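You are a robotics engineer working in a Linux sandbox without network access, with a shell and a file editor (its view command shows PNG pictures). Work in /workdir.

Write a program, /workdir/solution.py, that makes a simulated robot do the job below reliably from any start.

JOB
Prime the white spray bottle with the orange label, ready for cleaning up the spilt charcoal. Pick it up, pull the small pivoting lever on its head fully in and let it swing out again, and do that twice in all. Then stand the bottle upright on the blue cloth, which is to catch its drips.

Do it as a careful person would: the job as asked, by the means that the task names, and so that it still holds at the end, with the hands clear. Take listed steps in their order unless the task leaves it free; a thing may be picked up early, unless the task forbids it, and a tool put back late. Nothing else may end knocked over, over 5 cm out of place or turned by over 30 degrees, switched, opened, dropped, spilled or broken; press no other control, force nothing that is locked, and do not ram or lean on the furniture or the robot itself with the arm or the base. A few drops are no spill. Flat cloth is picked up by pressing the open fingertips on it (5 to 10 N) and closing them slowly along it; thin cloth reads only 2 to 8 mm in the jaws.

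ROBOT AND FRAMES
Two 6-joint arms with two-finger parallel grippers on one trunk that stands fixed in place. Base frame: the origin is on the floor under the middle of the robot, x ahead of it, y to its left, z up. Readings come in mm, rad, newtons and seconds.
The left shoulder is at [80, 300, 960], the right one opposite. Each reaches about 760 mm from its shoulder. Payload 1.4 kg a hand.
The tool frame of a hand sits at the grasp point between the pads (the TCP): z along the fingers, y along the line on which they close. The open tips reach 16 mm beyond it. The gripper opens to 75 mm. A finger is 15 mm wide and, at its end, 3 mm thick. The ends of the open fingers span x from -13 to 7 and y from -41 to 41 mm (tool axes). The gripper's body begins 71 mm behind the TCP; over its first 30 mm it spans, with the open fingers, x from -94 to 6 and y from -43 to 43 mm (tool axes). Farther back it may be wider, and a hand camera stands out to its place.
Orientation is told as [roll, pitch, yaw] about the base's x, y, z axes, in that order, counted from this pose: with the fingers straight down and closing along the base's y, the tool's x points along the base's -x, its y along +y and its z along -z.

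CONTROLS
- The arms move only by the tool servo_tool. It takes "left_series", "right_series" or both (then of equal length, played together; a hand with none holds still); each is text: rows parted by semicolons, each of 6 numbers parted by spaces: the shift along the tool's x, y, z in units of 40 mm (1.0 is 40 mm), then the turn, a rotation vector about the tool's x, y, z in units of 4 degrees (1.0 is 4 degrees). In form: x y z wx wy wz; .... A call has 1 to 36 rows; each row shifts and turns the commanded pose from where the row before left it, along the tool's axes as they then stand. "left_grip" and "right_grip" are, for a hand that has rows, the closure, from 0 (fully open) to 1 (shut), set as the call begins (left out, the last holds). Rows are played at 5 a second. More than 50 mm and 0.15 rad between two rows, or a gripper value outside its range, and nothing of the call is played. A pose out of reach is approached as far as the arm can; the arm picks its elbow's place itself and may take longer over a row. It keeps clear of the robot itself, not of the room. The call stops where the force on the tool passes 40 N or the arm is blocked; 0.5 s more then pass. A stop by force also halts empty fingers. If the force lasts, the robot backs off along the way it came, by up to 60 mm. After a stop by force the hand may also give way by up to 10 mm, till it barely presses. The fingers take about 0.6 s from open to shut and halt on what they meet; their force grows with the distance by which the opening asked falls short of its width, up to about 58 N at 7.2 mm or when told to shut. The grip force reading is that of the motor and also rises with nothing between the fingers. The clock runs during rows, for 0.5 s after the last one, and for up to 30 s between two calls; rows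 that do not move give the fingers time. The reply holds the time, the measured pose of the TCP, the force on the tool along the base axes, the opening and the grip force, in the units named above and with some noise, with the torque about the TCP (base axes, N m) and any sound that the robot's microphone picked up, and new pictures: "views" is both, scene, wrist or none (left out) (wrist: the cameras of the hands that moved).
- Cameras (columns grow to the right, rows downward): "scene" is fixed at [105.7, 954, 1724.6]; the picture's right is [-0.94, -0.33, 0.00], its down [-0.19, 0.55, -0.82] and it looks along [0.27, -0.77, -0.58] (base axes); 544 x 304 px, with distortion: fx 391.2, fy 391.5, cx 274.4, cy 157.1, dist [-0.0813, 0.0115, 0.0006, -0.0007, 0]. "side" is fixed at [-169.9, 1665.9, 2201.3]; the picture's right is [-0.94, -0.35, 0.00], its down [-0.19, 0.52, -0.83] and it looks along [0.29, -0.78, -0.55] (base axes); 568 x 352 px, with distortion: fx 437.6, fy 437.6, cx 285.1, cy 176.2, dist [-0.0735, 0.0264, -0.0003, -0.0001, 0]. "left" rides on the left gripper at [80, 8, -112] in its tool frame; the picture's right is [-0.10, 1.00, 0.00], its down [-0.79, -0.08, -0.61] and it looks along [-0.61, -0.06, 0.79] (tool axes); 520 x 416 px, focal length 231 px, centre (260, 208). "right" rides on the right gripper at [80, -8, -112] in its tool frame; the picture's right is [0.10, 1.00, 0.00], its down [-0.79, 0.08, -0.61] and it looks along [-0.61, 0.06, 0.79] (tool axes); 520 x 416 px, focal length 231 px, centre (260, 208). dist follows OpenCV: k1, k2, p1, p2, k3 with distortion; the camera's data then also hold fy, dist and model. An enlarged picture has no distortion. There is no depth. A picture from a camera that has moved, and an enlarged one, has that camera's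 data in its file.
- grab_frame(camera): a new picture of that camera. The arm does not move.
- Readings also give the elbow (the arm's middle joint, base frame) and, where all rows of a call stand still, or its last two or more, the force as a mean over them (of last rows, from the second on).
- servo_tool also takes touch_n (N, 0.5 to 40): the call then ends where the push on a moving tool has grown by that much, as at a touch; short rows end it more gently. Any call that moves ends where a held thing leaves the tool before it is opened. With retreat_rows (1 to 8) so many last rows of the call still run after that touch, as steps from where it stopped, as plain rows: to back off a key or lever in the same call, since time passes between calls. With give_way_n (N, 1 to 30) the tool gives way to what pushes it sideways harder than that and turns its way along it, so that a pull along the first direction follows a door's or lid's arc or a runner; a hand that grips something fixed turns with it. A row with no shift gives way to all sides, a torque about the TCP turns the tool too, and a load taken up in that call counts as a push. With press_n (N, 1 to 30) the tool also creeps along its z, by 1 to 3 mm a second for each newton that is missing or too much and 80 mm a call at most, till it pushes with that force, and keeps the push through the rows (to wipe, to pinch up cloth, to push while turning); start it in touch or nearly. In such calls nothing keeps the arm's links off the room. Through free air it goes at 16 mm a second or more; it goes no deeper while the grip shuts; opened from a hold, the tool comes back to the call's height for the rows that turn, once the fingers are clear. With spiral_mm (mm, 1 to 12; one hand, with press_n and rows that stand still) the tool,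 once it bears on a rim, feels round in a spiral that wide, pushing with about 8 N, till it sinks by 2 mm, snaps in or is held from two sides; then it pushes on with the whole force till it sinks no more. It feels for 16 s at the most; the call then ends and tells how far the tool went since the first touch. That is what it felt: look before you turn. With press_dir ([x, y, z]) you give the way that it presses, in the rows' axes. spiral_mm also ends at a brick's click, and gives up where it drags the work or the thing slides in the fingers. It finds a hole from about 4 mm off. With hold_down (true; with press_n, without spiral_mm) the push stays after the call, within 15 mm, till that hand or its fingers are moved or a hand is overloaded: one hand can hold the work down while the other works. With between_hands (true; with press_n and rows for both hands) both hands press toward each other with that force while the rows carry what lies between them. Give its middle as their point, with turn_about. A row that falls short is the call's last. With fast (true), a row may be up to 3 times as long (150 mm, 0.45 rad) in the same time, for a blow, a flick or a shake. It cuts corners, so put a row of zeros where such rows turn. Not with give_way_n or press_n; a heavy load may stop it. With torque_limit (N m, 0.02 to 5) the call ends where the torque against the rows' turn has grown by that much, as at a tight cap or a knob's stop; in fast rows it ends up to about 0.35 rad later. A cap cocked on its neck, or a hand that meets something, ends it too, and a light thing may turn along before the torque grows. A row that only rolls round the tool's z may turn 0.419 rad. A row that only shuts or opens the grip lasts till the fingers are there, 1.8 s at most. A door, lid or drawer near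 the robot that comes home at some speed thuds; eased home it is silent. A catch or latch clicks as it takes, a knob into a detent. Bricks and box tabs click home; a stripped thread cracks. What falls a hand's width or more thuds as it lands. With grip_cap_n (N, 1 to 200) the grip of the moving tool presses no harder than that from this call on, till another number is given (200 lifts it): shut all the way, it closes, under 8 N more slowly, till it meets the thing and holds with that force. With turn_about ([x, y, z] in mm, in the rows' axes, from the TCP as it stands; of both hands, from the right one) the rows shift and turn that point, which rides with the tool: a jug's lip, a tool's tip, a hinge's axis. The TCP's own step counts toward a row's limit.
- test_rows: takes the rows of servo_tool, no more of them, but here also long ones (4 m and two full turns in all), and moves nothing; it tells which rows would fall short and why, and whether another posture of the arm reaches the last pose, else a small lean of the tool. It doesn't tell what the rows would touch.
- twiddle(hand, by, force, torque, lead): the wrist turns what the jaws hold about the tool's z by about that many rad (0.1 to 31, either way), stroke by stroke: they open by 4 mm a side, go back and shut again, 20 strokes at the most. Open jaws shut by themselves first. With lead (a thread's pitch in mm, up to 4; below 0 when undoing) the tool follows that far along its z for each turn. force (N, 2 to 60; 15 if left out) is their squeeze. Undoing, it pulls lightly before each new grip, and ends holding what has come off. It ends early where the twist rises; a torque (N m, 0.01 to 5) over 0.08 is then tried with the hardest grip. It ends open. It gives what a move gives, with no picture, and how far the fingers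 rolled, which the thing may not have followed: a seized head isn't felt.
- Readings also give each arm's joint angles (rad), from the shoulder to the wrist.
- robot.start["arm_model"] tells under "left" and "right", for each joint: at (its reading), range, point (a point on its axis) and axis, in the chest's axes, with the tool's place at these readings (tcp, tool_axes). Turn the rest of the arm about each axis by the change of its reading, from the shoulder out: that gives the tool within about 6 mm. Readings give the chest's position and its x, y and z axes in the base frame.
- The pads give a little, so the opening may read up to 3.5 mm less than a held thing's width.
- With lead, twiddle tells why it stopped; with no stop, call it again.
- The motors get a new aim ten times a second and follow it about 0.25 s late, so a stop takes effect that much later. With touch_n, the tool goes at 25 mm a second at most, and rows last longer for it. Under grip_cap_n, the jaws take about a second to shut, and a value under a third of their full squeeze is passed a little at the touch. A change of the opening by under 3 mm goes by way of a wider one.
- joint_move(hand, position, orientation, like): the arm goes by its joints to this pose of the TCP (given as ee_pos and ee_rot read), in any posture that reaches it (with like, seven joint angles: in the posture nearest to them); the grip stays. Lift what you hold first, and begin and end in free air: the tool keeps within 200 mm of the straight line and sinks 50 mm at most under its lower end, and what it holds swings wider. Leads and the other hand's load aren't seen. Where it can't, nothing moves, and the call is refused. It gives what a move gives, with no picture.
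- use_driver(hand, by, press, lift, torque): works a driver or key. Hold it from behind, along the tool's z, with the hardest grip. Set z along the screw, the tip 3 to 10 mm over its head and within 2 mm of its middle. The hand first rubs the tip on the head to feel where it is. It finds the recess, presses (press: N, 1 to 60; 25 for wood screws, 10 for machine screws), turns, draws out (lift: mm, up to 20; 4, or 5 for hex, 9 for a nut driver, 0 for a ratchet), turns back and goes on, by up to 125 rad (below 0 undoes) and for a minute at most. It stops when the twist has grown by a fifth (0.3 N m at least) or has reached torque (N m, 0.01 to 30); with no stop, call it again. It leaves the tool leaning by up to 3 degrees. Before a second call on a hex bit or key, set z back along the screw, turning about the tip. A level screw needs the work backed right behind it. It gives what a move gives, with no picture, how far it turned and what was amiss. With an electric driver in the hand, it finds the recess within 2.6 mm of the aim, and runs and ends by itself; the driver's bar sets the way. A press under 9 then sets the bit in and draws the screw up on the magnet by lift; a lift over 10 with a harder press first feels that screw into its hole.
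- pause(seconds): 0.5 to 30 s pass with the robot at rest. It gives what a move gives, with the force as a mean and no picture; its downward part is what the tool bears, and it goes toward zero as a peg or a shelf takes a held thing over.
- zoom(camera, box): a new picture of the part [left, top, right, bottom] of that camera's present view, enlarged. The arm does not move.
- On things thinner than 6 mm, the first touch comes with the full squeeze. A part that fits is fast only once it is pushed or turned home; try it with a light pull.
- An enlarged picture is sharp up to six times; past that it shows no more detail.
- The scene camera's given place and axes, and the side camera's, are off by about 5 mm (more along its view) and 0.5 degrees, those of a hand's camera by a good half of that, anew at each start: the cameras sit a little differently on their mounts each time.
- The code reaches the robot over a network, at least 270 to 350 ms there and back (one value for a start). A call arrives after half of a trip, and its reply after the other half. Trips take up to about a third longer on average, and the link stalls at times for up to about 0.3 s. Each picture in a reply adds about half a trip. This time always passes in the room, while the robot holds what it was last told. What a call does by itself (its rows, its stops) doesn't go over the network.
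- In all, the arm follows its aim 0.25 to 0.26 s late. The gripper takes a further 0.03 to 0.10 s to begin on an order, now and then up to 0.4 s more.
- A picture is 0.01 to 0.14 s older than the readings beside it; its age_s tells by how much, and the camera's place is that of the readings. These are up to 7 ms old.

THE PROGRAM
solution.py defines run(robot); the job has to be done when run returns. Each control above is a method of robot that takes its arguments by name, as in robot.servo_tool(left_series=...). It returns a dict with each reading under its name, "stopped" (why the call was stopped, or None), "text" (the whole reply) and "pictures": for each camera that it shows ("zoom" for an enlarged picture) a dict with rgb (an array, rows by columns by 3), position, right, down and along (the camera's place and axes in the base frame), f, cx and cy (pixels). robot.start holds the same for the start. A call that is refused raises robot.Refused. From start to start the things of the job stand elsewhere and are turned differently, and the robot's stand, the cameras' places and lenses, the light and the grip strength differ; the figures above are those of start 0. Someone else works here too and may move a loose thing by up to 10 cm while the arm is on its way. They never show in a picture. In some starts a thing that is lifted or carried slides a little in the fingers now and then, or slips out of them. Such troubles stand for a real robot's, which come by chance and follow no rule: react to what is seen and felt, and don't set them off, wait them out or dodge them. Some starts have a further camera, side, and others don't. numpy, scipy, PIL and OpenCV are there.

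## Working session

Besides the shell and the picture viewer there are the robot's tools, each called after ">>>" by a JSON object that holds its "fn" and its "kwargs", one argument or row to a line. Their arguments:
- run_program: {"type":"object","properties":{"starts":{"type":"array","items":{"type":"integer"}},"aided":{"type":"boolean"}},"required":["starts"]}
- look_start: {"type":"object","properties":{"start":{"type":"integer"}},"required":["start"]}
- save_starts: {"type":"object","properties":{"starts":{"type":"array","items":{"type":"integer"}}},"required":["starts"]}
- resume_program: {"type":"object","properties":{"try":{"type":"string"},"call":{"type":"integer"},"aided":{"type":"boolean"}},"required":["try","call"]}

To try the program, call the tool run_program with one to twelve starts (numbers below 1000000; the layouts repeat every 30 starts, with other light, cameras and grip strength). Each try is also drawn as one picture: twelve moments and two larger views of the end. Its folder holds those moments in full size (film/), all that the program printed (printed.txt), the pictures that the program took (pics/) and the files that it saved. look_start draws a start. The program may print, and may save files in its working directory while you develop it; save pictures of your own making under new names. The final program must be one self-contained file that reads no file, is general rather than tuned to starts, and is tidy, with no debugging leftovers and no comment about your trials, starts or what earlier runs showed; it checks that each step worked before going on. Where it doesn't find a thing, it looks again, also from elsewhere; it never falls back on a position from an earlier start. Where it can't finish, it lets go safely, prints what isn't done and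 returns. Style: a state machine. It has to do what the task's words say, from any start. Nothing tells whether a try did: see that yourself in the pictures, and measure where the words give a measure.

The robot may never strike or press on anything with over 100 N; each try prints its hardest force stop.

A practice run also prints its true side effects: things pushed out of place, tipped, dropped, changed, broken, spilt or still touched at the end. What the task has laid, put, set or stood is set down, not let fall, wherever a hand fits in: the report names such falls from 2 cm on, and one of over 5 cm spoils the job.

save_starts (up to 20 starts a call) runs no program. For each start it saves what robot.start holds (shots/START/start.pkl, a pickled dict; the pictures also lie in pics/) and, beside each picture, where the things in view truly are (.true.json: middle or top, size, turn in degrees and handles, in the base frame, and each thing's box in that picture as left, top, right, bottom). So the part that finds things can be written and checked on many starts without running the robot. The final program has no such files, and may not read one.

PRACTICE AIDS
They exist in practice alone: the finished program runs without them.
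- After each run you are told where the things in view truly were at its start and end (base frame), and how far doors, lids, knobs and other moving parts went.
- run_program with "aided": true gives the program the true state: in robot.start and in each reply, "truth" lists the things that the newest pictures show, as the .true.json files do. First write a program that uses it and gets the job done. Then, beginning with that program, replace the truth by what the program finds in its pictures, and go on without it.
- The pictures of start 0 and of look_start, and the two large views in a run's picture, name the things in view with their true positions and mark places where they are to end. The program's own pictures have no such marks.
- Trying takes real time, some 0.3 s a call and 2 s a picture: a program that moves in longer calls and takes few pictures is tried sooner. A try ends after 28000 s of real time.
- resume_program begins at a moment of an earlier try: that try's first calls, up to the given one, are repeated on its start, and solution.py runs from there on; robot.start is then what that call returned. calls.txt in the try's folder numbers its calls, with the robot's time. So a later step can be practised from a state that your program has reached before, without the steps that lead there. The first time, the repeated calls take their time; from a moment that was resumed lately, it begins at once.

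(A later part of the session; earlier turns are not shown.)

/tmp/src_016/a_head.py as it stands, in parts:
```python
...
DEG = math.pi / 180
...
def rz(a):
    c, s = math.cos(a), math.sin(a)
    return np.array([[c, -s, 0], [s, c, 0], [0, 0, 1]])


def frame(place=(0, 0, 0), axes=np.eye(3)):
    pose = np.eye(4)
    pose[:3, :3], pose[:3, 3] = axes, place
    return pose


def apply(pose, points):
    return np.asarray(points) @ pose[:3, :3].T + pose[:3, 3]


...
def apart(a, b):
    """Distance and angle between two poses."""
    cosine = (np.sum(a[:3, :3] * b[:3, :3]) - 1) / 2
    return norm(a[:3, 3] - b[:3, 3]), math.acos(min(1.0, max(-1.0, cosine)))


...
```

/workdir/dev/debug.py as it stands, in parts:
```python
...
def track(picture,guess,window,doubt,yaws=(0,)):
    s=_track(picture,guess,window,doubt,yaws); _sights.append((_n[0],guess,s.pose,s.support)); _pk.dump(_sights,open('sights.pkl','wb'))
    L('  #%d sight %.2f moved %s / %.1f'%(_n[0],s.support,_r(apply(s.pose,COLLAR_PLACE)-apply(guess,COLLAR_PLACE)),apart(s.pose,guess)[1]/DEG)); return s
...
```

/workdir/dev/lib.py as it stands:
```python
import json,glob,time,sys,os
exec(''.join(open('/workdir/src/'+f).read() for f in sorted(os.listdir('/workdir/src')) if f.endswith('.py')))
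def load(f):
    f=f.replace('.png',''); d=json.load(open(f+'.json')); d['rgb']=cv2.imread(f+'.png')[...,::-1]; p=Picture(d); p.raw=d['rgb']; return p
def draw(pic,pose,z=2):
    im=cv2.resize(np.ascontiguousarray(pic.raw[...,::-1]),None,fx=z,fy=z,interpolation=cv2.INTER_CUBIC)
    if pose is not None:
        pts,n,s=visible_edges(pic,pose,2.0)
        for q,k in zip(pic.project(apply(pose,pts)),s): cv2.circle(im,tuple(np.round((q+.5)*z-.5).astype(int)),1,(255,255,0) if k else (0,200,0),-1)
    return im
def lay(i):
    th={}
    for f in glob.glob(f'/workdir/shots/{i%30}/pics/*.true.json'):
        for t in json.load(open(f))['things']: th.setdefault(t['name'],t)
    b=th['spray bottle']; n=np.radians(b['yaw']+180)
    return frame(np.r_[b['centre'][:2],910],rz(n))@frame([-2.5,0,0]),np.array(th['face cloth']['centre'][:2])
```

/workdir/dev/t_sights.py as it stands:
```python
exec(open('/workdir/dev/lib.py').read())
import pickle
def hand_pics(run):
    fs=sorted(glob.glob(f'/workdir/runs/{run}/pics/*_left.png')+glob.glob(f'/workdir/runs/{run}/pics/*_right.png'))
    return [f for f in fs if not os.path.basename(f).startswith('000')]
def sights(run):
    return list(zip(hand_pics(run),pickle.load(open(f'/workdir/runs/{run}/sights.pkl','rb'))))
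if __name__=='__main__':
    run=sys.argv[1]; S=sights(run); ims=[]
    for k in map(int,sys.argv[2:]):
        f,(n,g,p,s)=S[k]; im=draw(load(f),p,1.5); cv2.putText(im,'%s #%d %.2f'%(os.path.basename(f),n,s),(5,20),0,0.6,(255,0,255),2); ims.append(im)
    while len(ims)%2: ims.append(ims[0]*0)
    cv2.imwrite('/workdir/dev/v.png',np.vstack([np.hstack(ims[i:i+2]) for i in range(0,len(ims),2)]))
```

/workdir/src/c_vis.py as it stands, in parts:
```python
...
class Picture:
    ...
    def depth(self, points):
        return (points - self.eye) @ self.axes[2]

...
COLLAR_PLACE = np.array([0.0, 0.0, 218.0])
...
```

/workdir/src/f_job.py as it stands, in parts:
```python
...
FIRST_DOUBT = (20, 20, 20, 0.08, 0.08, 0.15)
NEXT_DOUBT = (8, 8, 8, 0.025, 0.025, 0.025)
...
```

>>> {"fn": "run_program", "kwargs": {
  "starts": [80,65,70,71,74,75,78,84,85,86],
  "aided": true
}}

```text
start 80: the program ran to its end; ended at 177 s after 99 calls; force stops 0; side effects: none; picture: runs/020_start80/film.png
truly, at the start (base frame, mm): spray bottle middle [502.0, -191.0, 1045.0], turned -1.0 degrees; spray bottle trigger middle [466.0, -190.0, 1135.0], turned to -0.0 degrees (shut 0.0, open 20.0); face cloth middle [622.0, 178.0, 913.0], its own corners [[491.0, 299.0, 913.0], [499.0, 56.0, 914.0], [745.0, 63.0, 913.0], [737.0, 305.0, 914.0]], 100% lying open; pill box's Monday lid middle [472.0, 546.0, 784.0], turned to -0.0 degrees (shut 0.0, open 125.0); pill box's Tuesday lid middle [498.0, 545.0, 784.0], turned to -0.0 degrees (shut 0.0, open 125.0); pill box's Wednesday lid middle [524.0, 543.0, 784.0], turned to -0.0 degrees (shut 0.0, open 125.0); pill box's Thursday lid middle [550.0, 541.0, 784.0], turned to -0.0 degrees (shut 0.0, open 125.0);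 pill box middle [550.0, 542.0, 771.0], turned -4.0 degrees; pill box's Friday lid middle [576.0, 539.0, 784.0], turned to -0.0 degrees (shut 0.0, open 125.0); pill box's Saturday lid middle [602.0, 537.0, 784.0], turned to -0.0 degrees (shut 0.0, open 125.0); pill box's Sunday lid middle [628.0, 536.0, 784.0], turned to -0.0 degrees (shut 0.0, open 125.0); top sink unit drawer middle [676.0, 102.0, 779.0], slid to 0.0 (shut 0.0, open 475.0); kitchen scale tare button middle [500.0, 681.0, 779.0], slid to -0.0 (shut 0.0, open 2.0)
truly, at the end (base frame, mm): spray bottle middle [609.0, 171.0, 1048.0], turned -2.0 degrees; spray bottle trigger middle [572.0, 174.0, 1138.0], turned to -0.0 degrees (shut 0.0, open 20.0); face cloth middle [622.0, 178.0, 913.0], its own corners [[491.0, 299.0, 913.0], [499.0, 56.0, 914.0], [745.0, 62.0, 913.0], [737.0, 305.0, 914.0]], 100% lying open
truly, parts that move: spray bottle trigger turns from 0 (shut) to 20 (open) degrees: -0 at the start, -0 to 20 on the way, -0 at the end; pill box's Monday lid turns from 0 (shut) to 125 (open) degrees: -0 at the start, -0 to -0 on the way, -0 at the end; pill box's Tuesday lid turns from 0 (shut) to 125 (open) degrees: -0 at the start, -0 to -0 on the way, -0 at the end; pill box's Wednesday lid turns from 0 (shut) to 125 (open) degrees: -0 at the start, -0 to -0 on the way, -0 at the end; pill box's Thursday lid turns from 0 (shut) to 125 (open) degrees: -0 at the start, -0 to -0 on the way, -0 at the end; pill box's Friday lid turns from 0 (shut) to 125 (open) degrees: -0 at the start, -0 to -0 on the way, -0 at the end; pill box's Saturday lid turns from 0 (shut) to 125 (open) degrees: -0 at the start, -0 to -0 on the way, -0 at the end; pill box's Sunday lid turns from 0 (shut) to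 125 (open) degrees: -0 at the start, -0 to -0 on the way, -0 at the end
LIFT: stopped in row 17 (right hand): the held thing left the tool; the commanded pose is now the measured one
LIFT: stopped in row 15 (right hand): the held thing left the tool; the commanded pose is now the measured one
Done: the bottle is primed and stands on the cloth.

start 65: the program ran to its end; ended at 131 s after 75 calls; force stops 0; side effects: none; picture: runs/020_start65/film.png
truly, at the start (base frame, mm): spray bottle middle [539.0, -223.0, 1045.0], turned -174.0 degrees; spray bottle trigger middle [576.0, -219.0, 1135.0], turned to -0.0 degrees (shut 0.0, open 20.0); face cloth middle [672.0, 128.0, 913.0], its own corners [[541.0, 249.0, 913.0], [549.0, 6.0, 914.0], [795.0, 13.0, 913.0], [787.0, 255.0, 914.0]], 100% lying open; pill box's Monday lid middle [522.0, 496.0, 784.0], turned to -0.0 degrees (shut 0.0, open 125.0); pill box's Tuesday lid middle [548.0, 495.0, 784.0], turned to -0.0 degrees (shut 0.0, open 125.0); pill box's Wednesday lid middle [574.0, 493.0, 784.0], turned to -0.0 degrees (shut 0.0, open 125.0); pill box's Thursday lid middle [600.0, 491.0, 784.0], turned to -0.0 degrees (shut 0.0, open 125.0); pill box middle [600.0, 492.0, 771.0], turned -4.0 degrees; pill box's Friday lid middle [626.0, 489.0, 784.0], turned to -0.0 degrees (shut 0.0, open 125.0); pill box's Saturday lid middle [652.0, 487.0, 784.0], turned to -0.0 degrees (shut 0.0, open 125.0); pill box's Sunday lid middle [678.0, 486.0, 784.0], turned to -0.0 degrees (shut 0.0, open 125.0); top sink unit drawer middle [726.0, 52.0, 779.0], slid to 0.0 (shut 0.0, open 475.0)
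truly, at the end (base frame, mm): spray bottle middle [684.0, 124.0, 1048.0], turned 150.0 degrees; spray bottle trigger middle [716.0, 105.0, 1139.0], turned to -0.0 degrees (shut 0.0, open 20.0); face cloth middle [672.0, 128.0, 913.0], its own corners [[541.0, 249.0, 913.0], [549.0, 6.0, 914.0], [795.0, 13.0, 913.0], [787.0, 255.0, 914.0]], 100% lying open
truly, parts that move: spray bottle trigger turns from 0 (shut) to 20 (open) degrees: -0 at the start, -0 to 20 on the way, -0 at the end; pill box's Monday lid turns from 0 (shut) to 125 (open) degrees: -0 at the start, -0 to -0 on the way, -0 at the end; pill box's Tuesday lid turns from 0 (shut) to 125 (open) degrees: -0 at the start, -0 to -0 on the way, -0 at the end; pill box's Wednesday lid turns from 0 (shut) to 125 (open) degrees: -0 at the start, -0 to -0 on the way, -0 at the end; pill box's Thursday lid turns from 0 (shut) to 125 (open) degrees: -0 at the start, -0 to -0 on the way, -0 at the end; pill box's Friday lid turns from 0 (shut) to 125 (open) degrees: -0 at the start, -0 to -0 on the way, -0 at the end; pill box's Saturday lid turns from 0 (shut) to 125 (open) degrees: -0 at the start, -0 to -0 on the way, -0 at the end; pill box's Sunday lid turns from 0 (shut) to 125 (open) degrees: -0 at the start, -0 to -0 on the way, -0 at the end
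Done: the bottle is primed and stands on the cloth.

start 70: the program ran to its end; ended at 85 s after 51 calls; force stops 0; side effects: none; picture: runs/020_start70/film.png
truly, at the start (base frame, mm): spray bottle middle [575.0, -208.0, 1045.0], turned 29.0 degrees; spray bottle trigger middle [543.0, -226.0, 1135.0], turned to -0.0 degrees (shut 0.0, open 20.0); face cloth middle [572.0, 128.0, 913.0], its own corners [[441.0, 249.0, 913.0], [449.0, 6.0, 914.0], [695.0, 13.0, 913.0], [687.0, 255.0, 914.0]], 100% lying open; pill box's Monday lid middle [422.0, 496.0, 784.0], turned to -0.0 degrees (shut 0.0, open 125.0); pill box's Tuesday lid middle [448.0, 495.0, 784.0], turned to -0.0 degrees (shut 0.0, open 125.0); pill box's Wednesday lid middle [474.0, 493.0, 784.0], turned to -0.0 degrees (shut 0.0, open 125.0); pill box's Thursday lid middle [500.0, 491.0, 784.0], turned to -0.0 degrees (shut 0.0, open 125.0); pill box middle [500.0, 492.0, 771.0], turned -4.0 degrees; pill box's Friday lid middle [526.0, 489.0, 784.0], turned to -0.0 degrees (shut 0.0, open 125.0); pill box's Saturday lid middle [552.0, 487.0, 784.0], turned to -0.0 degrees (shut 0.0, open 125.0); pill box's Sunday lid middle [578.0, 486.0, 784.0], turned to -0.0 degrees (shut 0.0, open 125.0); top sink unit drawer middle [626.0, 52.0, 779.0], slid to 0.0 (shut 0.0, open 475.0)
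truly, at the end (base frame, mm): spray bottle middle [566.0, 109.0, 1048.0], turned 51.0 degrees; spray bottle trigger middle [543.0, 81.0, 1139.0], turned to -0.0 degrees (shut 0.0, open 20.0); face cloth middle [572.0, 129.0, 913.0], its own corners [[441.0, 249.0, 913.0], [449.0, 6.0, 914.0], [695.0, 13.0, 913.0], [687.0, 255.0, 914.0]], 100% lying open; pill box's Monday lid middle [422.0, 496.0, 784.0], turned to -0.0 degrees (shut 0.0, open 125.0); pill box's Tuesday lid middle [448.0, 495.0, 784.0], turned to -0.0 degrees (shut 0.0, open 125.0); pill box's Wednesday lid middle [474.0, 493.0, 784.0], turned to -0.0 degrees (shut 0.0, open 125.0); pill box's Thursday lid middle [500.0, 491.0, 784.0], turned to -0.0 degrees (shut 0.0, open 125.0)
truly, parts that move: spray bottle trigger turns from 0 (shut) to 20 (open) degrees: -0 at the start, -0 to 20 on the way, -0 at the end; pill box's Monday lid turns from 0 (shut) to 125 (open) degrees: -0 at the start, -0 to -0 on the way, -0 at the end; pill box's Tuesday lid turns from 0 (shut) to 125 (open) degrees: -0 at the start, -0 to -0 on the way, -0 at the end; pill box's Wednesday lid turns from 0 (shut) to 125 (open) degrees: -0 at the start, -0 to -0 on the way, -0 at the end; pill box's Thursday lid turns from 0 (shut) to 125 (open) degrees: -0 at the start, -0 to -0 on the way, -0 at the end; pill box's Friday lid turns from 0 (shut) to 125 (open) degrees: -0 at the start, -0 to -0 on the way, -0 at the end; pill box's Saturday lid turns from 0 (shut) to 125 (open) degrees: -0 at the start, -0 to -0 on the way, -0 at the end; pill box's Sunday lid turns from 0 (shut) to 125 (open) degrees: -0 at the start, -0 to -0 on the way, -0 at the end
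Done: the bottle is primed and stands on the cloth.

start 71: the program ran to its end; ended at 79 s after 45 calls; force stops 0; side effects: none; picture: runs/020_start71/film.png
truly, at the start (base frame, mm): spray bottle middle [538.0, -137.0, 1045.0], turned -6.0 degrees; spray bottle trigger middle [501.0, -133.0, 1135.0], turned to -0.0 degrees (shut 0.0, open 20.0); face cloth middle [572.0, 78.0, 913.0], its own corners [[441.0, 199.0, 913.0], [449.0, -44.0, 914.0], [695.0, -37.0, 913.0], [687.0, 205.0, 914.0]], 100% lying open; pill box's Monday lid middle [422.0, 446.0, 784.0], turned to -0.0 degrees (shut 0.0, open 125.0); pill box's Tuesday lid middle [448.0, 445.0, 784.0], turned to -0.0 degrees (shut 0.0, open 125.0); pill box's Wednesday lid middle [474.0, 443.0, 784.0], turned to -0.0 degrees (shut 0.0, open 125.0); pill box's Thursday lid middle [500.0, 441.0, 784.0], turned to -0.0 degrees (shut 0.0, open 125.0); pill box middle [500.0, 442.0, 771.0], turned -4.0 degrees; pill box's Friday lid middle [526.0, 439.0, 784.0], turned to -0.0 degrees (shut 0.0, open 125.0); pill box's Saturday lid middle [552.0, 437.0, 784.0], turned to -0.0 degrees (shut 0.0, open 125.0); pill box's Sunday lid middle [578.0, 436.0, 784.0], turned to -0.0 degrees (shut 0.0, open 125.0); kitchen scale tare button middle [450.0, 581.0, 779.0], slid to -0.0 (shut 0.0, open 2.0); kitchen scale middle [540.0, 630.0, 769.0], turned -94.0 degrees; top sink unit drawer middle [626.0, 2.0, 779.0], slid to 0.0 (shut 0.0, open 475.0)
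truly, at the end (base frame, mm): spray bottle middle [576.0, 87.0, 1048.0], turned 49.0 degrees; spray bottle trigger middle [552.0, 59.0, 1139.0], turned to -0.0 degrees (shut 0.0, open 20.0); face cloth middle [572.0, 78.0, 913.0], its own corners [[441.0, 199.0, 913.0], [449.0, -44.0, 914.0], [695.0, -37.0, 913.0], [687.0, 205.0, 914.0]], 100% lying open; pill box's Monday lid middle [422.0, 446.0, 784.0], turned to -0.0 degrees (shut 0.0, open 125.0); pill box's Tuesday lid middle [448.0, 445.0, 784.0], turned to -0.0 degrees (shut 0.0, open 125.0); pill box's Wednesday lid middle [474.0, 443.0, 784.0], turned to -0.0 degrees (shut 0.0, open 125.0); pill box's Thursday lid middle [500.0, 441.0, 784.0], turned to -0.0 degrees (shut 0.0, open 125.0); pill box's Friday lid middle [526.0, 439.0, 784.0], turned to -0.0 degrees (shut 0.0, open 125.0); pill box middle [500.0, 442.0, 771.0], turned -4.0 degrees; pill box's Saturday lid middle [552.0, 437.0, 784.0], turned to -0.0 degrees (shut 0.0, open 125.0)
truly, parts that move: spray bottle trigger turns from 0 (shut) to 20 (open) degrees: -0 at the start, -0 to 20 on the way, -0 at the end; pill box's Monday lid turns from 0 (shut) to 125 (open) degrees: -0 at the start, -0 to -0 on the way, -0 at the end; pill box's Tuesday lid turns from 0 (shut) to 125 (open) degrees: -0 at the start, -0 to -0 on the way, -0 at the end; pill box's Wednesday lid turns from 0 (shut) to 125 (open) degrees: -0 at the start, -0 to -0 on the way, -0 at the end; pill box's Thursday lid turns from 0 (shut) to 125 (open) degrees: -0 at the start, -0 to -0 on the way, -0 at the end; pill box's Friday lid turns from 0 (shut) to 125 (open) degrees: -0 at the start, -0 to -0 on the way, -0 at the end; pill box's Saturday lid turns from 0 (shut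) to 125 (open) degrees: -0 at the start, -0 to -0 on the way, -0 at the end; pill box's Sunday lid turns from 0 (shut) to 125 (open) degrees: -0 at the start, -0 to -0 on the way, -0 at the end
Done: the bottle is primed and stands on the cloth.

start 74: the program ran to its end; ended at 88 s after 55 calls; force stops 0; side effects: none; picture: runs/020_start74/film.png
truly, at the start (base frame, mm): spray bottle middle [640.0, -114.0, 1045.0], turned -1.0 degrees; spray bottle trigger middle [603.0, -113.0, 1135.0], turned to -0.0 degrees (shut 0.0, open 20.0); face cloth middle [522.0, 128.0, 913.0], its own corners [[391.0, 249.0, 913.0], [399.0, 6.0, 914.0], [645.0, 13.0, 913.0], [637.0, 255.0, 914.0]], 100% lying open; pill box's Monday lid middle [372.0, 496.0, 784.0], turned to -0.0 degrees (shut 0.0, open 125.0); pill box's Tuesday lid middle [398.0, 495.0, 784.0], turned to -0.0 degrees (shut 0.0, open 125.0); pill box's Wednesday lid middle [424.0, 493.0, 784.0], turned to -0.0 degrees (shut 0.0, open 125.0); pill box's Thursday lid middle [450.0, 491.0, 784.0], turned to -0.0 degrees (shut 0.0, open 125.0); pill box's Friday lid middle [476.0, 489.0, 784.0], turned to -0.0 degrees (shut 0.0, open 125.0); pill box middle [450.0, 492.0, 771.0], turned -4.0 degrees; pill box's Saturday lid middle [502.0, 487.0, 784.0], turned to -0.0 degrees (shut 0.0, open 125.0); kitchen scale tare button middle [400.0, 631.0, 779.0], slid to -0.0 (shut 0.0, open 2.0); top sink unit drawer middle [576.0, 52.0, 779.0], slid to 0.0 (shut 0.0, open 475.0)
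truly, at the end (base frame, mm): spray bottle middle [525.0, 127.0, 1048.0], turned 61.0 degrees; spray bottle trigger middle [510.0, 94.0, 1139.0], turned to -0.0 degrees (shut 0.0, open 20.0); face cloth middle [522.0, 128.0, 913.0], its own corners [[391.0, 249.0, 913.0], [399.0, 6.0, 914.0], [645.0, 13.0, 913.0], [637.0, 255.0, 914.0]], 100% lying open; pill box's Monday lid middle [372.0, 496.0, 784.0], turned to -0.0 degrees (shut 0.0, open 125.0); pill box's Tuesday lid middle [398.0, 495.0, 784.0], turned to -0.0 degrees (shut 0.0, open 125.0); pill box's Wednesday lid middle [424.0, 493.0, 784.0], turned to -0.0 degrees (shut 0.0, open 125.0); pill box's Thursday lid middle [450.0, 491.0, 784.0], turned to -0.0 degrees (shut 0.0, open 125.0)
truly, parts that move: spray bottle trigger turns from 0 (shut) to 20 (open) degrees: -0 at the start, -0 to 20 on the way, -0 at the end; pill box's Monday lid turns from 0 (shut) to 125 (open) degrees: -0 at the start, -0 to -0 on the way, -0 at the end; pill box's Tuesday lid turns from 0 (shut) to 125 (open) degrees: -0 at the start, -0 to -0 on the way, -0 at the end; pill box's Wednesday lid turns from 0 (shut) to 125 (open) degrees: -0 at the start, -0 to -0 on the way, -0 at the end; pill box's Thursday lid turns from 0 (shut) to 125 (open) degrees: -0 at the start, -0 to -0 on the way, -0 at the end; pill box's Friday lid turns from 0 (shut) to 125 (open) degrees: -0 at the start, -0 to -0 on the way, -0 at the end; pill box's Saturday lid turns from 0 (shut) to 125 (open) degrees: -0 at the start, -0 to -0 on the way, -0 at the end; kitchen scale tare button slides from 0 (shut) to 2 (open) mm: -0 at the start, -0 to -0 on the way, -0 at the end
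Done: the bottle is primed and stands on the cloth.

start 75: the program ran to its end; ended at 92 s after 53 calls; force stops 0; side effects: none; picture: runs/020_start75/film.png
truly, at the start (base frame, mm): spray bottle middle [553.0, -285.0, 1045.0], turned -29.0 degrees; spray bottle trigger middle [521.0, -267.0, 1135.0], turned to -0.0 degrees (shut 0.0, open 20.0); face cloth middle [572.0, 78.0, 913.0], its own corners [[441.0, 199.0, 913.0], [449.0, -44.0, 914.0], [695.0, -37.0, 913.0], [687.0, 205.0, 914.0]], 100% lying open; pill box's Monday lid middle [422.0, 446.0, 784.0], turned to -0.0 degrees (shut 0.0, open 125.0); pill box's Tuesday lid middle [448.0, 445.0, 784.0], turned to -0.0 degrees (shut 0.0, open 125.0); pill box middle [500.0, 442.0, 771.0], turned -4.0 degrees; kitchen scale tare button middle [450.0, 581.0, 779.0], slid to -0.0 (shut 0.0, open 2.0); kitchen scale middle [540.0, 630.0, 769.0], turned -94.0 degrees
truly, at the end (base frame, mm): spray bottle middle [561.0, 77.0, 1048.0], turned 61.0 degrees; spray bottle trigger middle [541.0, 45.0, 1138.0], turned to -0.0 degrees (shut 0.0, open 20.0); face cloth middle [572.0, 78.0, 913.0], its own corners [[441.0, 199.0, 913.0], [449.0, -44.0, 914.0], [695.0, -37.0, 913.0], [687.0, 205.0, 914.0]], 100% lying open
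truly, parts that move: spray bottle trigger turns from 0 (shut) to 20 (open) degrees: -0 at the start, -0 to 20 on the way, -0 at the end; pill box's Monday lid turns from 0 (shut) to 125 (open) degrees: -0 at the start, -0 to -0 on the way, -0 at the end; pill box's Tuesday lid turns from 0 (shut) to 125 (open) degrees: -0 at the start, -0 to -0 on the way, -0 at the end; kitchen scale tare button slides from 0 (shut) to 2 (open) mm: -0 at the start, -0 to -0 on the way, -0 at the end; tap spout turns from 0 (shut) to 60 (open) degrees: 0 at the start, 0 to 0 on the way, 0 at the end; top sink unit drawer slides from 0 (shut) to 475 (open) mm: 0 at the start, 0 to 0 on the way, 0 at the end
Done: the bottle is primed and stands on the cloth.

start 78: the program ran to its end; ended at 81 s after 47 calls; force stops 0; side effects: none; picture: runs/020_start78/film.png
truly, at the start (base frame, mm): spray bottle middle [502.0, -53.0, 1045.0], turned -175.0 degrees; spray bottle trigger middle [539.0, -50.0, 1135.0], turned to -0.0 degrees (shut 0.0, open 20.0); face cloth middle [522.0, 178.0, 913.0], its own corners [[391.0, 299.0, 913.0], [399.0, 56.0, 914.0], [645.0, 63.0, 913.0], [637.0, 305.0, 914.0]], 100% lying open; pill box's Monday lid middle [372.0, 546.0, 784.0], turned to -0.0 degrees (shut 0.0, open 125.0); pill box's Tuesday lid middle [398.0, 545.0, 784.0], turned to -0.0 degrees (shut 0.0, open 125.0); pill box's Wednesday lid middle [424.0, 543.0, 784.0], turned to -0.0 degrees (shut 0.0, open 125.0); pill box's Thursday lid middle [450.0, 541.0, 784.0], turned to -0.0 degrees (shut 0.0, open 125.0); pill box's Friday lid middle [476.0, 539.0, 784.0], turned to -0.0 degrees (shut 0.0, open 125.0); pill box middle [450.0, 542.0, 771.0],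 turned -4.0 degrees; pill box's Saturday lid middle [502.0, 537.0, 784.0], turned to -0.0 degrees (shut 0.0, open 125.0); pill box's Sunday lid middle [528.0, 536.0, 784.0], turned to -0.0 degrees (shut 0.0, open 125.0); top sink unit drawer middle [576.0, 102.0, 779.0], slid to 0.0 (shut 0.0, open 475.0)
truly, at the end (base frame, mm): spray bottle middle [515.0, 160.0, 1048.0], turned 141.0 degrees; spray bottle trigger middle [544.0, 137.0, 1139.0], turned to -0.0 degrees (shut 0.0, open 20.0); face cloth middle [522.0, 178.0, 913.0], its own corners [[391.0, 299.0, 913.0], [399.0, 56.0, 914.0], [645.0, 62.0, 913.0], [637.0, 305.0, 914.0]], 100% lying open
truly, parts that move: spray bottle trigger turns from 0 (shut) to 20 (open) degrees: -0 at the start, -0 to 20 on the way, -0 at the end; pill box's Monday lid turns from 0 (shut) to 125 (open) degrees: -0 at the start, -0 to -0 on the way, -0 at the end; pill box's Tuesday lid turns from 0 (shut) to 125 (open) degrees: -0 at the start, -0 to -0 on the way, -0 at the end; pill box's Wednesday lid turns from 0 (shut) to 125 (open) degrees: -0 at the start, -0 to -0 on the way, -0 at the end; pill box's Thursday lid turns from 0 (shut) to 125 (open) degrees: -0 at the start, -0 to -0 on the way, -0 at the end; pill box's Friday lid turns from 0 (shut) to 125 (open) degrees: -0 at the start, -0 to -0 on the way, -0 at the end; pill box's Saturday lid turns from 0 (shut) to 125 (open) degrees: -0 at the start, -0 to -0 on the way, -0 at the end; pill box's Sunday lid turns from 0 (shut) to 125 (open) degrees: -0 at the start, -0 to -0 on the way, -0 at the end
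Done: the bottle is primed and stands on the cloth.

start 84: the program ran to its end; ended at 128 s after 85 calls; force stops 0; side effects: none; picture: runs/020_start84/film.png
truly, at the start (base frame, mm): spray bottle middle [650.0, -94.0, 1045.0], turned 173.0 degrees; spray bottle trigger middle [687.0, -99.0, 1135.0], turned to -0.0 degrees (shut 0.0, open 20.0); face cloth middle [522.0, 178.0, 913.0], its own corners [[391.0, 299.0, 913.0], [399.0, 56.0, 914.0], [645.0, 63.0, 913.0], [637.0, 305.0, 914.0]], 100% lying open; pill box's Monday lid middle [372.0, 546.0, 784.0], turned to -0.0 degrees (shut 0.0, open 125.0); pill box's Tuesday lid middle [398.0, 545.0, 784.0], turned to -0.0 degrees (shut 0.0, open 125.0); pill box's Wednesday lid middle [424.0, 543.0, 784.0], turned to -0.0 degrees (shut 0.0, open 125.0); pill box's Thursday lid middle [450.0, 541.0, 784.0], turned to -0.0 degrees (shut 0.0, open 125.0); pill box's Friday lid middle [476.0, 539.0, 784.0], turned to -0.0 degrees (shut 0.0, open 125.0); pill box middle [450.0, 542.0, 771.0], turned -4.0 degrees; pill box's Saturday lid middle [502.0, 537.0, 784.0], turned to -0.0 degrees (shut 0.0, open 125.0); pill box's Sunday lid middle [528.0, 536.0, 784.0], turned to -0.0 degrees (shut 0.0, open 125.0); top sink unit drawer middle [576.0, 102.0, 779.0], slid to 0.0 (shut 0.0, open 475.0)
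truly, at the end (base frame, mm): spray bottle middle [528.0, 175.0, 1049.0], turned -131.0 degrees; spray bottle trigger middle [550.0, 198.0, 1141.0], turned to -0.0 degrees (shut 0.0, open 20.0); face cloth middle [522.0, 179.0, 913.0], its own corners [[391.0, 299.0, 913.0], [400.0, 57.0, 914.0], [645.0, 63.0, 913.0], [637.0, 305.0, 914.0]], 100% lying open; pill box's Monday lid middle [372.0, 546.0, 784.0], turned to -0.0 degrees (shut 0.0, open 125.0); pill box's Tuesday lid middle [398.0, 545.0, 784.0], turned to -0.0 degrees (shut 0.0, open 125.0)
truly, parts that move: spray bottle trigger turns from 0 (shut) to 20 (open) degrees: -0 at the start, -0 to 20 on the way, -0 at the end; pill box's Monday lid turns from 0 (shut) to 125 (open) degrees: -0 at the start, -0 to -0 on the way, -0 at the end; pill box's Tuesday lid turns from 0 (shut) to 125 (open) degrees: -0 at the start, -0 to -0 on the way, -0 at the end; pill box's Wednesday lid turns from 0 (shut) to 125 (open) degrees: -0 at the start, -0 to -0 on the way, -0 at the end; pill box's Thursday lid turns from 0 (shut) to 125 (open) degrees: -0 at the start, -0 to -0 on the way, -0 at the end; pill box's Friday lid turns from 0 (shut) to 125 (open) degrees: -0 at the start, -0 to -0 on the way, -0 at the end; pill box's Saturday lid turns from 0 (shut) to 125 (open) degrees: -0 at the start, -0 to -0 on the way, -0 at the end; pill box's Sunday lid turns from 0 (shut) to 125 (open) degrees: -0 at the start, -0 to -0 on the way, -0 at the end
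LIFT: stopped in row 14 (right hand): the held thing left the tool; the commanded pose is now the measured one
Done: the bottle is primed and stands on the cloth.

start 85: the program ran to its end; ended at 86 s after 47 calls; force stops 0; side effects: none; picture: runs/020_start85/film.png
truly, at the start (base frame, mm): spray bottle middle [643.0, -144.0, 1045.0], turned 171.0 degrees; spray bottle trigger middle [680.0, -150.0, 1135.0], turned to -0.0 degrees (shut 0.0, open 20.0); face cloth middle [572.0, 78.0, 913.0], its own corners [[441.0, 199.0, 913.0], [449.0, -44.0, 914.0], [695.0, -37.0, 913.0], [687.0, 205.0, 914.0]], 100% lying open; pill box's Monday lid middle [422.0, 446.0, 784.0], turned to -0.0 degrees (shut 0.0, open 125.0); pill box's Tuesday lid middle [448.0, 445.0, 784.0], turned to -0.0 degrees (shut 0.0, open 125.0); pill box's Wednesday lid middle [474.0, 443.0, 784.0], turned to -0.0 degrees (shut 0.0, open 125.0); pill box's Thursday lid middle [500.0, 441.0, 784.0], turned to -0.0 degrees (shut 0.0, open 125.0); pill box middle [500.0, 442.0, 771.0], turned -4.0 degrees; pill box's Friday lid middle [526.0, 439.0, 784.0], turned to -0.0 degrees (shut 0.0, open 125.0); pill box's Saturday lid middle [552.0, 437.0, 784.0], turned to -0.0 degrees (shut 0.0, open 125.0); pill box's Sunday lid middle [578.0, 436.0, 784.0], turned to -0.0 degrees (shut 0.0, open 125.0); kitchen scale tare button middle [450.0, 581.0, 779.0], slid to -0.0 (shut 0.0, open 2.0); kitchen scale middle [540.0, 630.0, 769.0], turned -94.0 degrees
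truly, at the end (base frame, mm): spray bottle middle [568.0, 76.0, 1048.0], turned -120.0 degrees; spray bottle trigger middle [586.0, 107.0, 1139.0], turned to -0.0 degrees (shut 0.0, open 20.0); face cloth middle [572.0, 78.0, 913.0], its own corners [[441.0, 199.0, 913.0], [449.0, -44.0, 914.0], [695.0, -37.0, 913.0], [687.0, 205.0, 914.0]], 100% lying open; pill box's Monday lid middle [422.0, 446.0, 784.0], turned to -0.0 degrees (shut 0.0, open 125.0); pill box's Tuesday lid middle [448.0, 445.0, 784.0], turned to -0.0 degrees (shut 0.0, open 125.0); pill box's Wednesday lid middle [474.0, 443.0, 784.0], turned to -0.0 degrees (shut 0.0, open 125.0); pill box's Thursday lid middle [500.0, 441.0, 784.0], turned to -0.0 degrees (shut 0.0, open 125.0); pill box's Friday lid middle [526.0, 439.0, 784.0], turned to -0.0 degrees (shut 0.0, open 125.0); pill box middle [500.0, 442.0, 771.0], turned -4.0 degrees; pill box's Saturday lid middle [552.0, 437.0, 784.0], turned to -0.0 degrees (shut 0.0, open 125.0)
truly, parts that move: spray bottle trigger turns from 0 (shut) to 20 (open) degrees: -0 at the start, -0 to 20 on the way, -0 at the end; pill box's Monday lid turns from 0 (shut) to 125 (open) degrees: -0 at the start, -0 to -0 on the way, -0 at the end; pill box's Tuesday lid turns from 0 (shut) to 125 (open) degrees: -0 at the start, -0 to -0 on the way, -0 at the end; pill box's Wednesday lid turns from 0 (shut) to 125 (open) degrees: -0 at the start, -0 to -0 on the way, -0 at the end; pill box's Thursday lid turns from 0 (shut) to 125 (open) degrees: -0 at the start, -0 to -0 on the way, -0 at the end; pill box's Friday lid turns from 0 (shut) to 125 (open) degrees: -0 at the start, -0 to -0 on the way, -0 at the end; pill box's Saturday lid turns from 0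 (shut) to 125 (open) degrees: -0 at the start, -0 to -0 on the way, -0 at the end; pill box's Sunday lid turns from 0 (shut) to 125 (open) degrees: -0 at the start, -0 to -0 on the way, -0 at the end
Done: the bottle is primed and stands on the cloth.

start 86: the program ran to its end; ended at 83 s after 47 calls; force stops 0; side effects: none; picture: runs/020_start86/film.png
truly, at the start (base frame, mm): spray bottle middle [495.0, -222.0, 1045.0], turned -145.0 degrees; spray bottle trigger middle [525.0, -201.0, 1135.0], turned to -0.0 degrees (shut 0.0, open 20.0); face cloth middle [522.0, 128.0, 913.0], its own corners [[391.0, 249.0, 913.0], [399.0, 6.0, 914.0], [645.0, 13.0, 913.0], [637.0, 255.0, 914.0]], 100% lying open; pill box's Monday lid middle [372.0, 496.0, 784.0], turned to -0.0 degrees (shut 0.0, open 125.0); pill box's Tuesday lid middle [398.0, 495.0, 784.0], turned to -0.0 degrees (shut 0.0, open 125.0); pill box's Wednesday lid middle [424.0, 493.0, 784.0], turned to -0.0 degrees (shut 0.0, open 125.0); pill box's Thursday lid middle [450.0, 491.0, 784.0], turned to -0.0 degrees (shut 0.0, open 125.0); pill box's Friday lid middle [476.0, 489.0, 784.0], turned to -0.0 degrees (shut 0.0, open 125.0); pill box middle [450.0, 492.0, 771.0], turned -4.0 degrees; pill box's Saturday lid middle [502.0, 487.0, 784.0], turned to -0.0 degrees (shut 0.0, open 125.0); pill box's Sunday lid middle [528.0, 486.0, 784.0], turned to -0.0 degrees (shut 0.0, open 125.0); kitchen scale tare button middle [400.0, 631.0, 779.0], slid to -0.0 (shut 0.0, open 2.0); kitchen scale middle [490.0, 680.0, 769.0], turned -94.0 degrees
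truly, at the end (base frame, mm): spray bottle middle [541.0, 115.0, 1048.0], turned -121.0 degrees; spray bottle trigger middle [557.0, 147.0, 1139.0], turned to -0.0 degrees (shut 0.0, open 20.0); face cloth middle [522.0, 128.0, 913.0], its own corners [[391.0, 249.0, 913.0], [399.0, 6.0, 914.0], [645.0, 13.0, 913.0], [637.0, 255.0, 914.0]], 100% lying open; pill box's Monday lid middle [372.0, 496.0, 784.0], turned to -0.0 degrees (shut 0.0, open 125.0); pill box's Tuesday lid middle [398.0, 495.0, 784.0], turned to -0.0 degrees (shut 0.0, open 125.0); pill box's Wednesday lid middle [424.0, 493.0, 784.0], turned to -0.0 degrees (shut 0.0, open 125.0); pill box's Thursday lid middle [450.0, 491.0, 784.0], turned to -0.0 degrees (shut 0.0, open 125.0); pill box's Friday lid middle [476.0, 489.0, 784.0], turned to -0.0 degrees (shut 0.0, open 125.0); pill box middle [450.0, 492.0, 771.0], turned -4.0 degrees; pill box's Saturday lid middle [502.0, 487.0, 784.0], turned to -0.0 degrees (shut 0.0, open 125.0)
truly, parts that move: spray bottle trigger turns from 0 (shut) to 20 (open) degrees: -0 at the start, -0 to 20 on the way, -0 at the end; pill box's Monday lid turns from 0 (shut) to 125 (open) degrees: -0 at the start, -0 to -0 on the way, -0 at the end; pill box's Tuesday lid turns from 0 (shut) to 125 (open) degrees: -0 at the start, -0 to -0 on the way, -0 at the end; pill box's Wednesday lid turns from 0 (shut) to 125 (open) degrees: -0 at the start, -0 to -0 on the way, -0 at the end; pill box's Thursday lid turns from 0 (shut) to 125 (open) degrees: -0 at the start, -0 to -0 on the way, -0 at the end; pill box's Friday lid turns from 0 (shut) to 125 (open) degrees: -0 at the start, -0 to -0 on the way, -0 at the end; pill box's Saturday lid turns from 0 (shut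) to 125 (open) degrees: -0 at the start, -0 to -0 on the way, -0 at the end; pill box's Sunday lid turns from 0 (shut) to 125 (open) degrees: -0 at the start, -0 to -0 on the way, -0 at the end
Done: the bottle is primed and stands on the cloth.
```

```bash
cd /workdir && python3 dev/summ2.py 020
```

```text
020_start65 re su pi li pu de su pi li de su pa
     sup [0.42 0.47] turn 10 lead 13.3 F 23 trig ['20.0@63', '20.0@62'] grips 23.9(5 1 251) 52.8(18 5 206) 52.7(18 5 206) 23.8(4 1 254)
020_start70 re su pi li pu de su pa
     sup [0.64 0.65] turn 5 lead 13.1 F 11 trig ['20.0@58', '20.0@58'] grips 24.3(1 -1 250) 50.9(17 -3 206) 50.0(17 -3 206)
020_start71 re su pi li pu de su pa
     sup [0.56 0.56] turn 5 lead 11.9 F 20 trig ['20.0@65', '20.0@64'] grips 23.7(3 0 251) 51.9(17 -2 205) 51.1(17 -2 205)
020_start74 re su pi li pu de su pa
     sup [0.51 0.53] turn 4 lead 12.7 F 16 trig ['20.0@63', '20.0@63'] grips 24.1(3 -1 251) 50.0(17 -2 204) 49.9(17 -2 204)
020_start75 re su pi li pu de su pa
     sup [0.52 0.53] turn 8 lead 12.9 F 22 trig ['20.0@59', '20.0@59'] grips 24.0(2 1 250) 51.7(16 -5 206) 51.8(16 -5 206)
020_start78 re su pi li pu de su pa
     sup [0.61 0.63] turn 6 lead 12.9 F 10 trig ['20.0@54', '20.0@54'] grips 23.9(5 -1 254) 52.5(17 -2 205) 52.5(17 -2 205)
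020_start80 re su pi li <row 17 (right hand): slip> REC su pi li <row 15 (right hand): slip> REC su pi li pu de su pi li de su pa
     sup [0.52 0.52] turn 5 lead 13.1 F 17 trig ['20.0@64', '20.0@63'] grips 23.7(1 0 252) 23.7(2 -1 253) 23.7(1 -1 253) 50.2(15 -3 204) 48.8(15 -3 204) 24.0(2 0 254)
020_start84 re su pi li <row 14 (right hand): slip> REC su pi li pu de su pa
     sup [0.56 0.57] turn 11 lead 13.0 F 22 trig ['20.0@58', '20.0@58'] grips 23.7(6 -1 249) 23.9(6 -1 254) 50.4(17 0 203) 50.4(17 0 203)
020_start85 re su pi li pu de su pa
     sup [0.55 0.56] turn 5 lead 12.6 F 10 trig ['20.0@64', '20.0@63'] grips 24.2(5 -1 250) 53.2(17 3 207) 53.0(17 3 207)
020_start86 re su pi li pu de su pa
     sup [0.56 0.56] turn 11 lead 13.3 F 14 trig ['20.0@56', '20.0@58'] grips 23.7(5 -1 253) 51.5(17 1 204) 49.9(17 1 204)
```

```bash
cd /workdir && ls shots/*/pics/*side.png | wc -l; ls -d shots/* | wc -l; for d in runs/01[5-9]* runs/020*; do [ -f $d/pics/000_side.png ] || echo "no side: $d"; done; ls runs/020_start70/pics | head -8; for d in runs/020* runs/019*; do awk '/^PICK/{f=1} f&&/sight/{print $3,$5,$6,$7,$9; f=0}' $d/log.txt; done | tr '\n' ';'; echo; for d in runs/020* runs/019*; do awk '/^PUMP/{f=1} f&&/sight/{print $3,$5,$6,$7,$9; f=0}' $d/log.txt; done | tr '\n' ';'
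```

```text
40
40
000_left.json
000_left.png
000_right.json
000_right.png
000_scene.json
000_scene.png
000_side.json
000_side.png
0.89 -1 1 -16 6.7;0.79 4 5 14 5.3;0.85 -5 -2 9 3.2;0.93 -1 -7 7 4.7;0.71 -10 4 20 3.2;0.78 13 15 1 8.0;0.87 -2 -6 15 5.5;0.75 11 3 5 2.3;0.75 11 3 5 2.5;0.79 10 -4 5 2.2;0.84 6 11 3 2.5;0.82 7 7 9 10.8;0.79 6 6 9 10.4;0.92 9 3 -3 1.9;0.94 -12 -5 20 5.6;0.82 2 -0 -2 0.8;0.84 1 -6 2 2.9;
0.60 -8 2 20 9.5;0.78 5 2 -0 4.7;0.78 -3 9 6 5.2;0.77 -16 -1 8 4.2;0.79 -10 0 2 5.0;0.75 12 0 -21 4.9;0.75 3 7 -12 4.9;0.72 18 -1 -32 4.7;0.63 -19 3 20 4.6;0.67 2 -2 -12 11.2;0.59 -1 -2 3 2.0;
```

```bash
cd /workdir && cat > dev/t_moved.py <<'EOF'
exec(open('/workdir/dev/t_sights.py').read().split("if __name__")[0])
from multiprocessing import Pool
def one(run):
    rng=np.random.default_rng(1); out=[]; S=sights(run)
    for k,(f,(n,g,p,s)) in enumerate(S[:4]):
        pic=load(f); c=apply(p,COLLAR_PLACE); d=norm(c-pic.eye)
        for _ in range(6):
            a=rng.uniform(0,6.28); r=rng.uniform(30,100); t=rng.uniform(-.5,.5)*rng.integers(2)
            guess=frame(c+r*np.array([np.cos(a),np.sin(a),0]),rz(t))@frame(-c)@p
            if pic.depth(apply(guess,COLLAR_PLACE))<100: continue
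            x=track(pic,guess,60,FIRST_DOUBT,(0,-0.3,0.3)) if k==0 else track(pic,guess,25,NEXT_DOUBT)
            out.append((k>0,s,x.support,norm(apply(x.pose,COLLAR_PLACE)-c),apart(x.pose,p)[1]/DEG))
    return out
if __name__=='__main__':
    runs=sorted(os.path.basename(os.path.dirname(f)) for pat in ['020*','016*'] for f in glob.glob('/workdir/runs/%s/sights.pkl'%pat))
    R=np.array([x for r in Pool(os.cpu_count()).map(one,runs) for x in r])
    for k in (0,1):
        A=R[R[:,0]==k]; good=(A[:,3]<12)&(A[:,4]<12)
        print('stage',k,len(A),'true support min/5%',A[:,1].min().round(2),np.percentile(A[:,1],5).round(2))
        for th in (0.3,0.35,0.4,0.45,0.5):
            acc=A[:,2]>=th; print('  th',th,'right',(good&acc).sum(),'rejected',(~acc).sum(),'false',(~good&acc).sum(),'worst',np.sort(A[~good&acc,3])[-5:].round())
EOF
nproc; time python3 dev/t_moved.py; python3 - <<'EOF'
import pickle,glob,numpy as np
s=np.array([x[3] for f in glob.glob('/workdir/runs/0[12][06]*/sights.pkl') for x in pickle.load(open(f,'rb'))]); print(len(s),np.sort(s)[:15].round(2),np.percentile(s,[5,50,95]).round(2))
EOF
```

```text
2
stage 0 120 true support min/5% 0.71 0.75
  th 0.3 right 109 rejected 4 false 7 worst [15. 17. 31. 31. 37.]
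  th 0.35 right 109 rejected 5 false 6 worst [10. 15. 17. 31. 37.]
  th 0.4 right 109 rejected 7 false 4 worst [ 4. 10. 17. 37.]
  th 0.45 right 108 rejected 10 false 2 worst [17. 37.]
  th 0.5 right 108 rejected 12 false 0 worst []
stage 1 303 true support min/5% 0.53 0.65
  th 0.3 right 76 rejected 203 false 24 worst [72. 73. 74. 82. 97.]
  th 0.35 right 75 rejected 207 false 21 worst [72. 72. 73. 74. 82.]
  th 0.4 right 74 rejected 215 false 14 worst [44. 61. 62. 72. 74.]
  th 0.45 right 74 rejected 221 false 8 worst [ 2.  4.  4.  6. 40.]
  th 0.5 right 74 rejected 223 false 6 worst [ 1.  2.  4.  6. 40.]
426 [0.37 0.41 0.41 0.42 0.42 0.42 0.42 0.43 0.43 0.43 0.43 0.43 0.44 0.44
 0.44] [0.46 0.68 0.88]
real	0m33.990s
user	1m4.832s
sys	0m0.238s
```

```bash
cd /workdir && cat > dev/t_moved2.py <<'EOF'
exec(open('/workdir/dev/t_sights.py').read().split("if __name__")[0])
from multiprocessing import Pool
def one(run):
    rng=np.random.default_rng(1); out=[]; S=sights(run)
    for k,(f,(n,g,p,s)) in enumerate(S[:12]):
        if k==0: continue
        pic=load(f); c=apply(p,COLLAR_PLACE)
        for j in range(4 if k<4 else 1):
            a=rng.uniform(0,6.28); r=rng.uniform(30,100); t=rng.uniform(-.5,.5)*rng.integers(2)
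            guess=frame(c+r*np.array([np.cos(a),np.sin(a),0]),rz(t))@frame(-c)@p if j else p
            if pic.depth(apply(guess,COLLAR_PLACE))<100 and j: continue
            x=track(pic,guess,25,NEXT_DOUBT); w=track(pic,guess,100,FIRST_DOUBT,(0,-0.3,0.3))
            cg=apply(guess,COLLAR_PLACE)
            out.append((j>0,x.support,w.support,norm(apply(x.pose,COLLAR_PLACE)-c),apart(x.pose,p)[1]/DEG,norm(apply(x.pose,COLLAR_PLACE)-cg)))
    return out
if __name__=='__main__':
    runs=sorted(os.path.basename(os.path.dirname(f)) for pat in ['020*','016*'] for f in glob.glob('/workdir/runs/%s/sights.pkl'%pat))
    R=np.array([x for r in Pool(os.cpu_count()).map(one,runs) for x in r]); np.save('/tmp/R.npy',R)
    A=R[R[:,0]==0]; print('unmoved',len(A),'wide-narrow top',np.sort(A[:,2]-A[:,1])[-6:].round(2))
    A=R[R[:,0]==1]; bad=(A[:,1]>=0.3)&((A[:,3]>12)|(A[:,4]>12))
    print('moved',len(A),'false',bad.sum()); print(A[bad][:,1:].round(2))
EOF
time python3 dev/t_moved2.py; for d in runs/020* runs/019* runs/016*; do awk '/^[A-Z]+ bottle/{k=0;st=$1} /sight/{k++; if(k>1) printf "%d ", sqrt($5*$5+$6*$6+$7*$7)}' $d/log.txt; done | tr ' ' '\n' | sort -n | tail -15 | tr '\n' ' '
```

```text
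unmoved 216 wide-narrow top [0.03 0.04 0.04 0.04 0.07 0.08]
moved 159 false 19
[[ 0.65  0.72  1.52 14.89 51.61]
 [ 0.67  0.88  2.15 16.43 51.08]
 [ 0.69  0.91  2.58 15.58 50.8 ]
 [ 0.61  0.86  5.29 15.93 49.55]
 [ 0.34  0.34 12.68 17.68 50.65]
 [ 0.4   0.4  73.32 11.18 12.73]
 [ 0.32  0.88 12.62 14.85 40.58]
 [ 0.7   0.87  5.7  15.09 48.09]
 [ 0.38  0.34 30.07  0.7  49.25]
 [ 0.34  0.9  10.12 14.56 49.57]
 [ 0.35  0.37 52.1   3.89 34.93]
 [ 0.39  0.79 12.64 15.81 55.16]
 [ 0.62  0.93  4.74 16.64 49.39]
 [ 0.37  0.36 48.01  2.6  36.13]
 [ 0.58  0.87  2.27 16.41 51.19]
 [ 0.43  0.53 12.02 27.19 57.98]
 [ 0.78  0.93  4.28 15.14 49.68]
 [ 0.41  0.89 36.78  1.07 44.4 ]
 [ 0.77  0.89  5.49 15.71 51.16]]
24 24 24 25 25 25 26 26 26 26 26 27 27 28 28 
real	1m18.333s
user	2m24.448s
sys	0m0.265s
```

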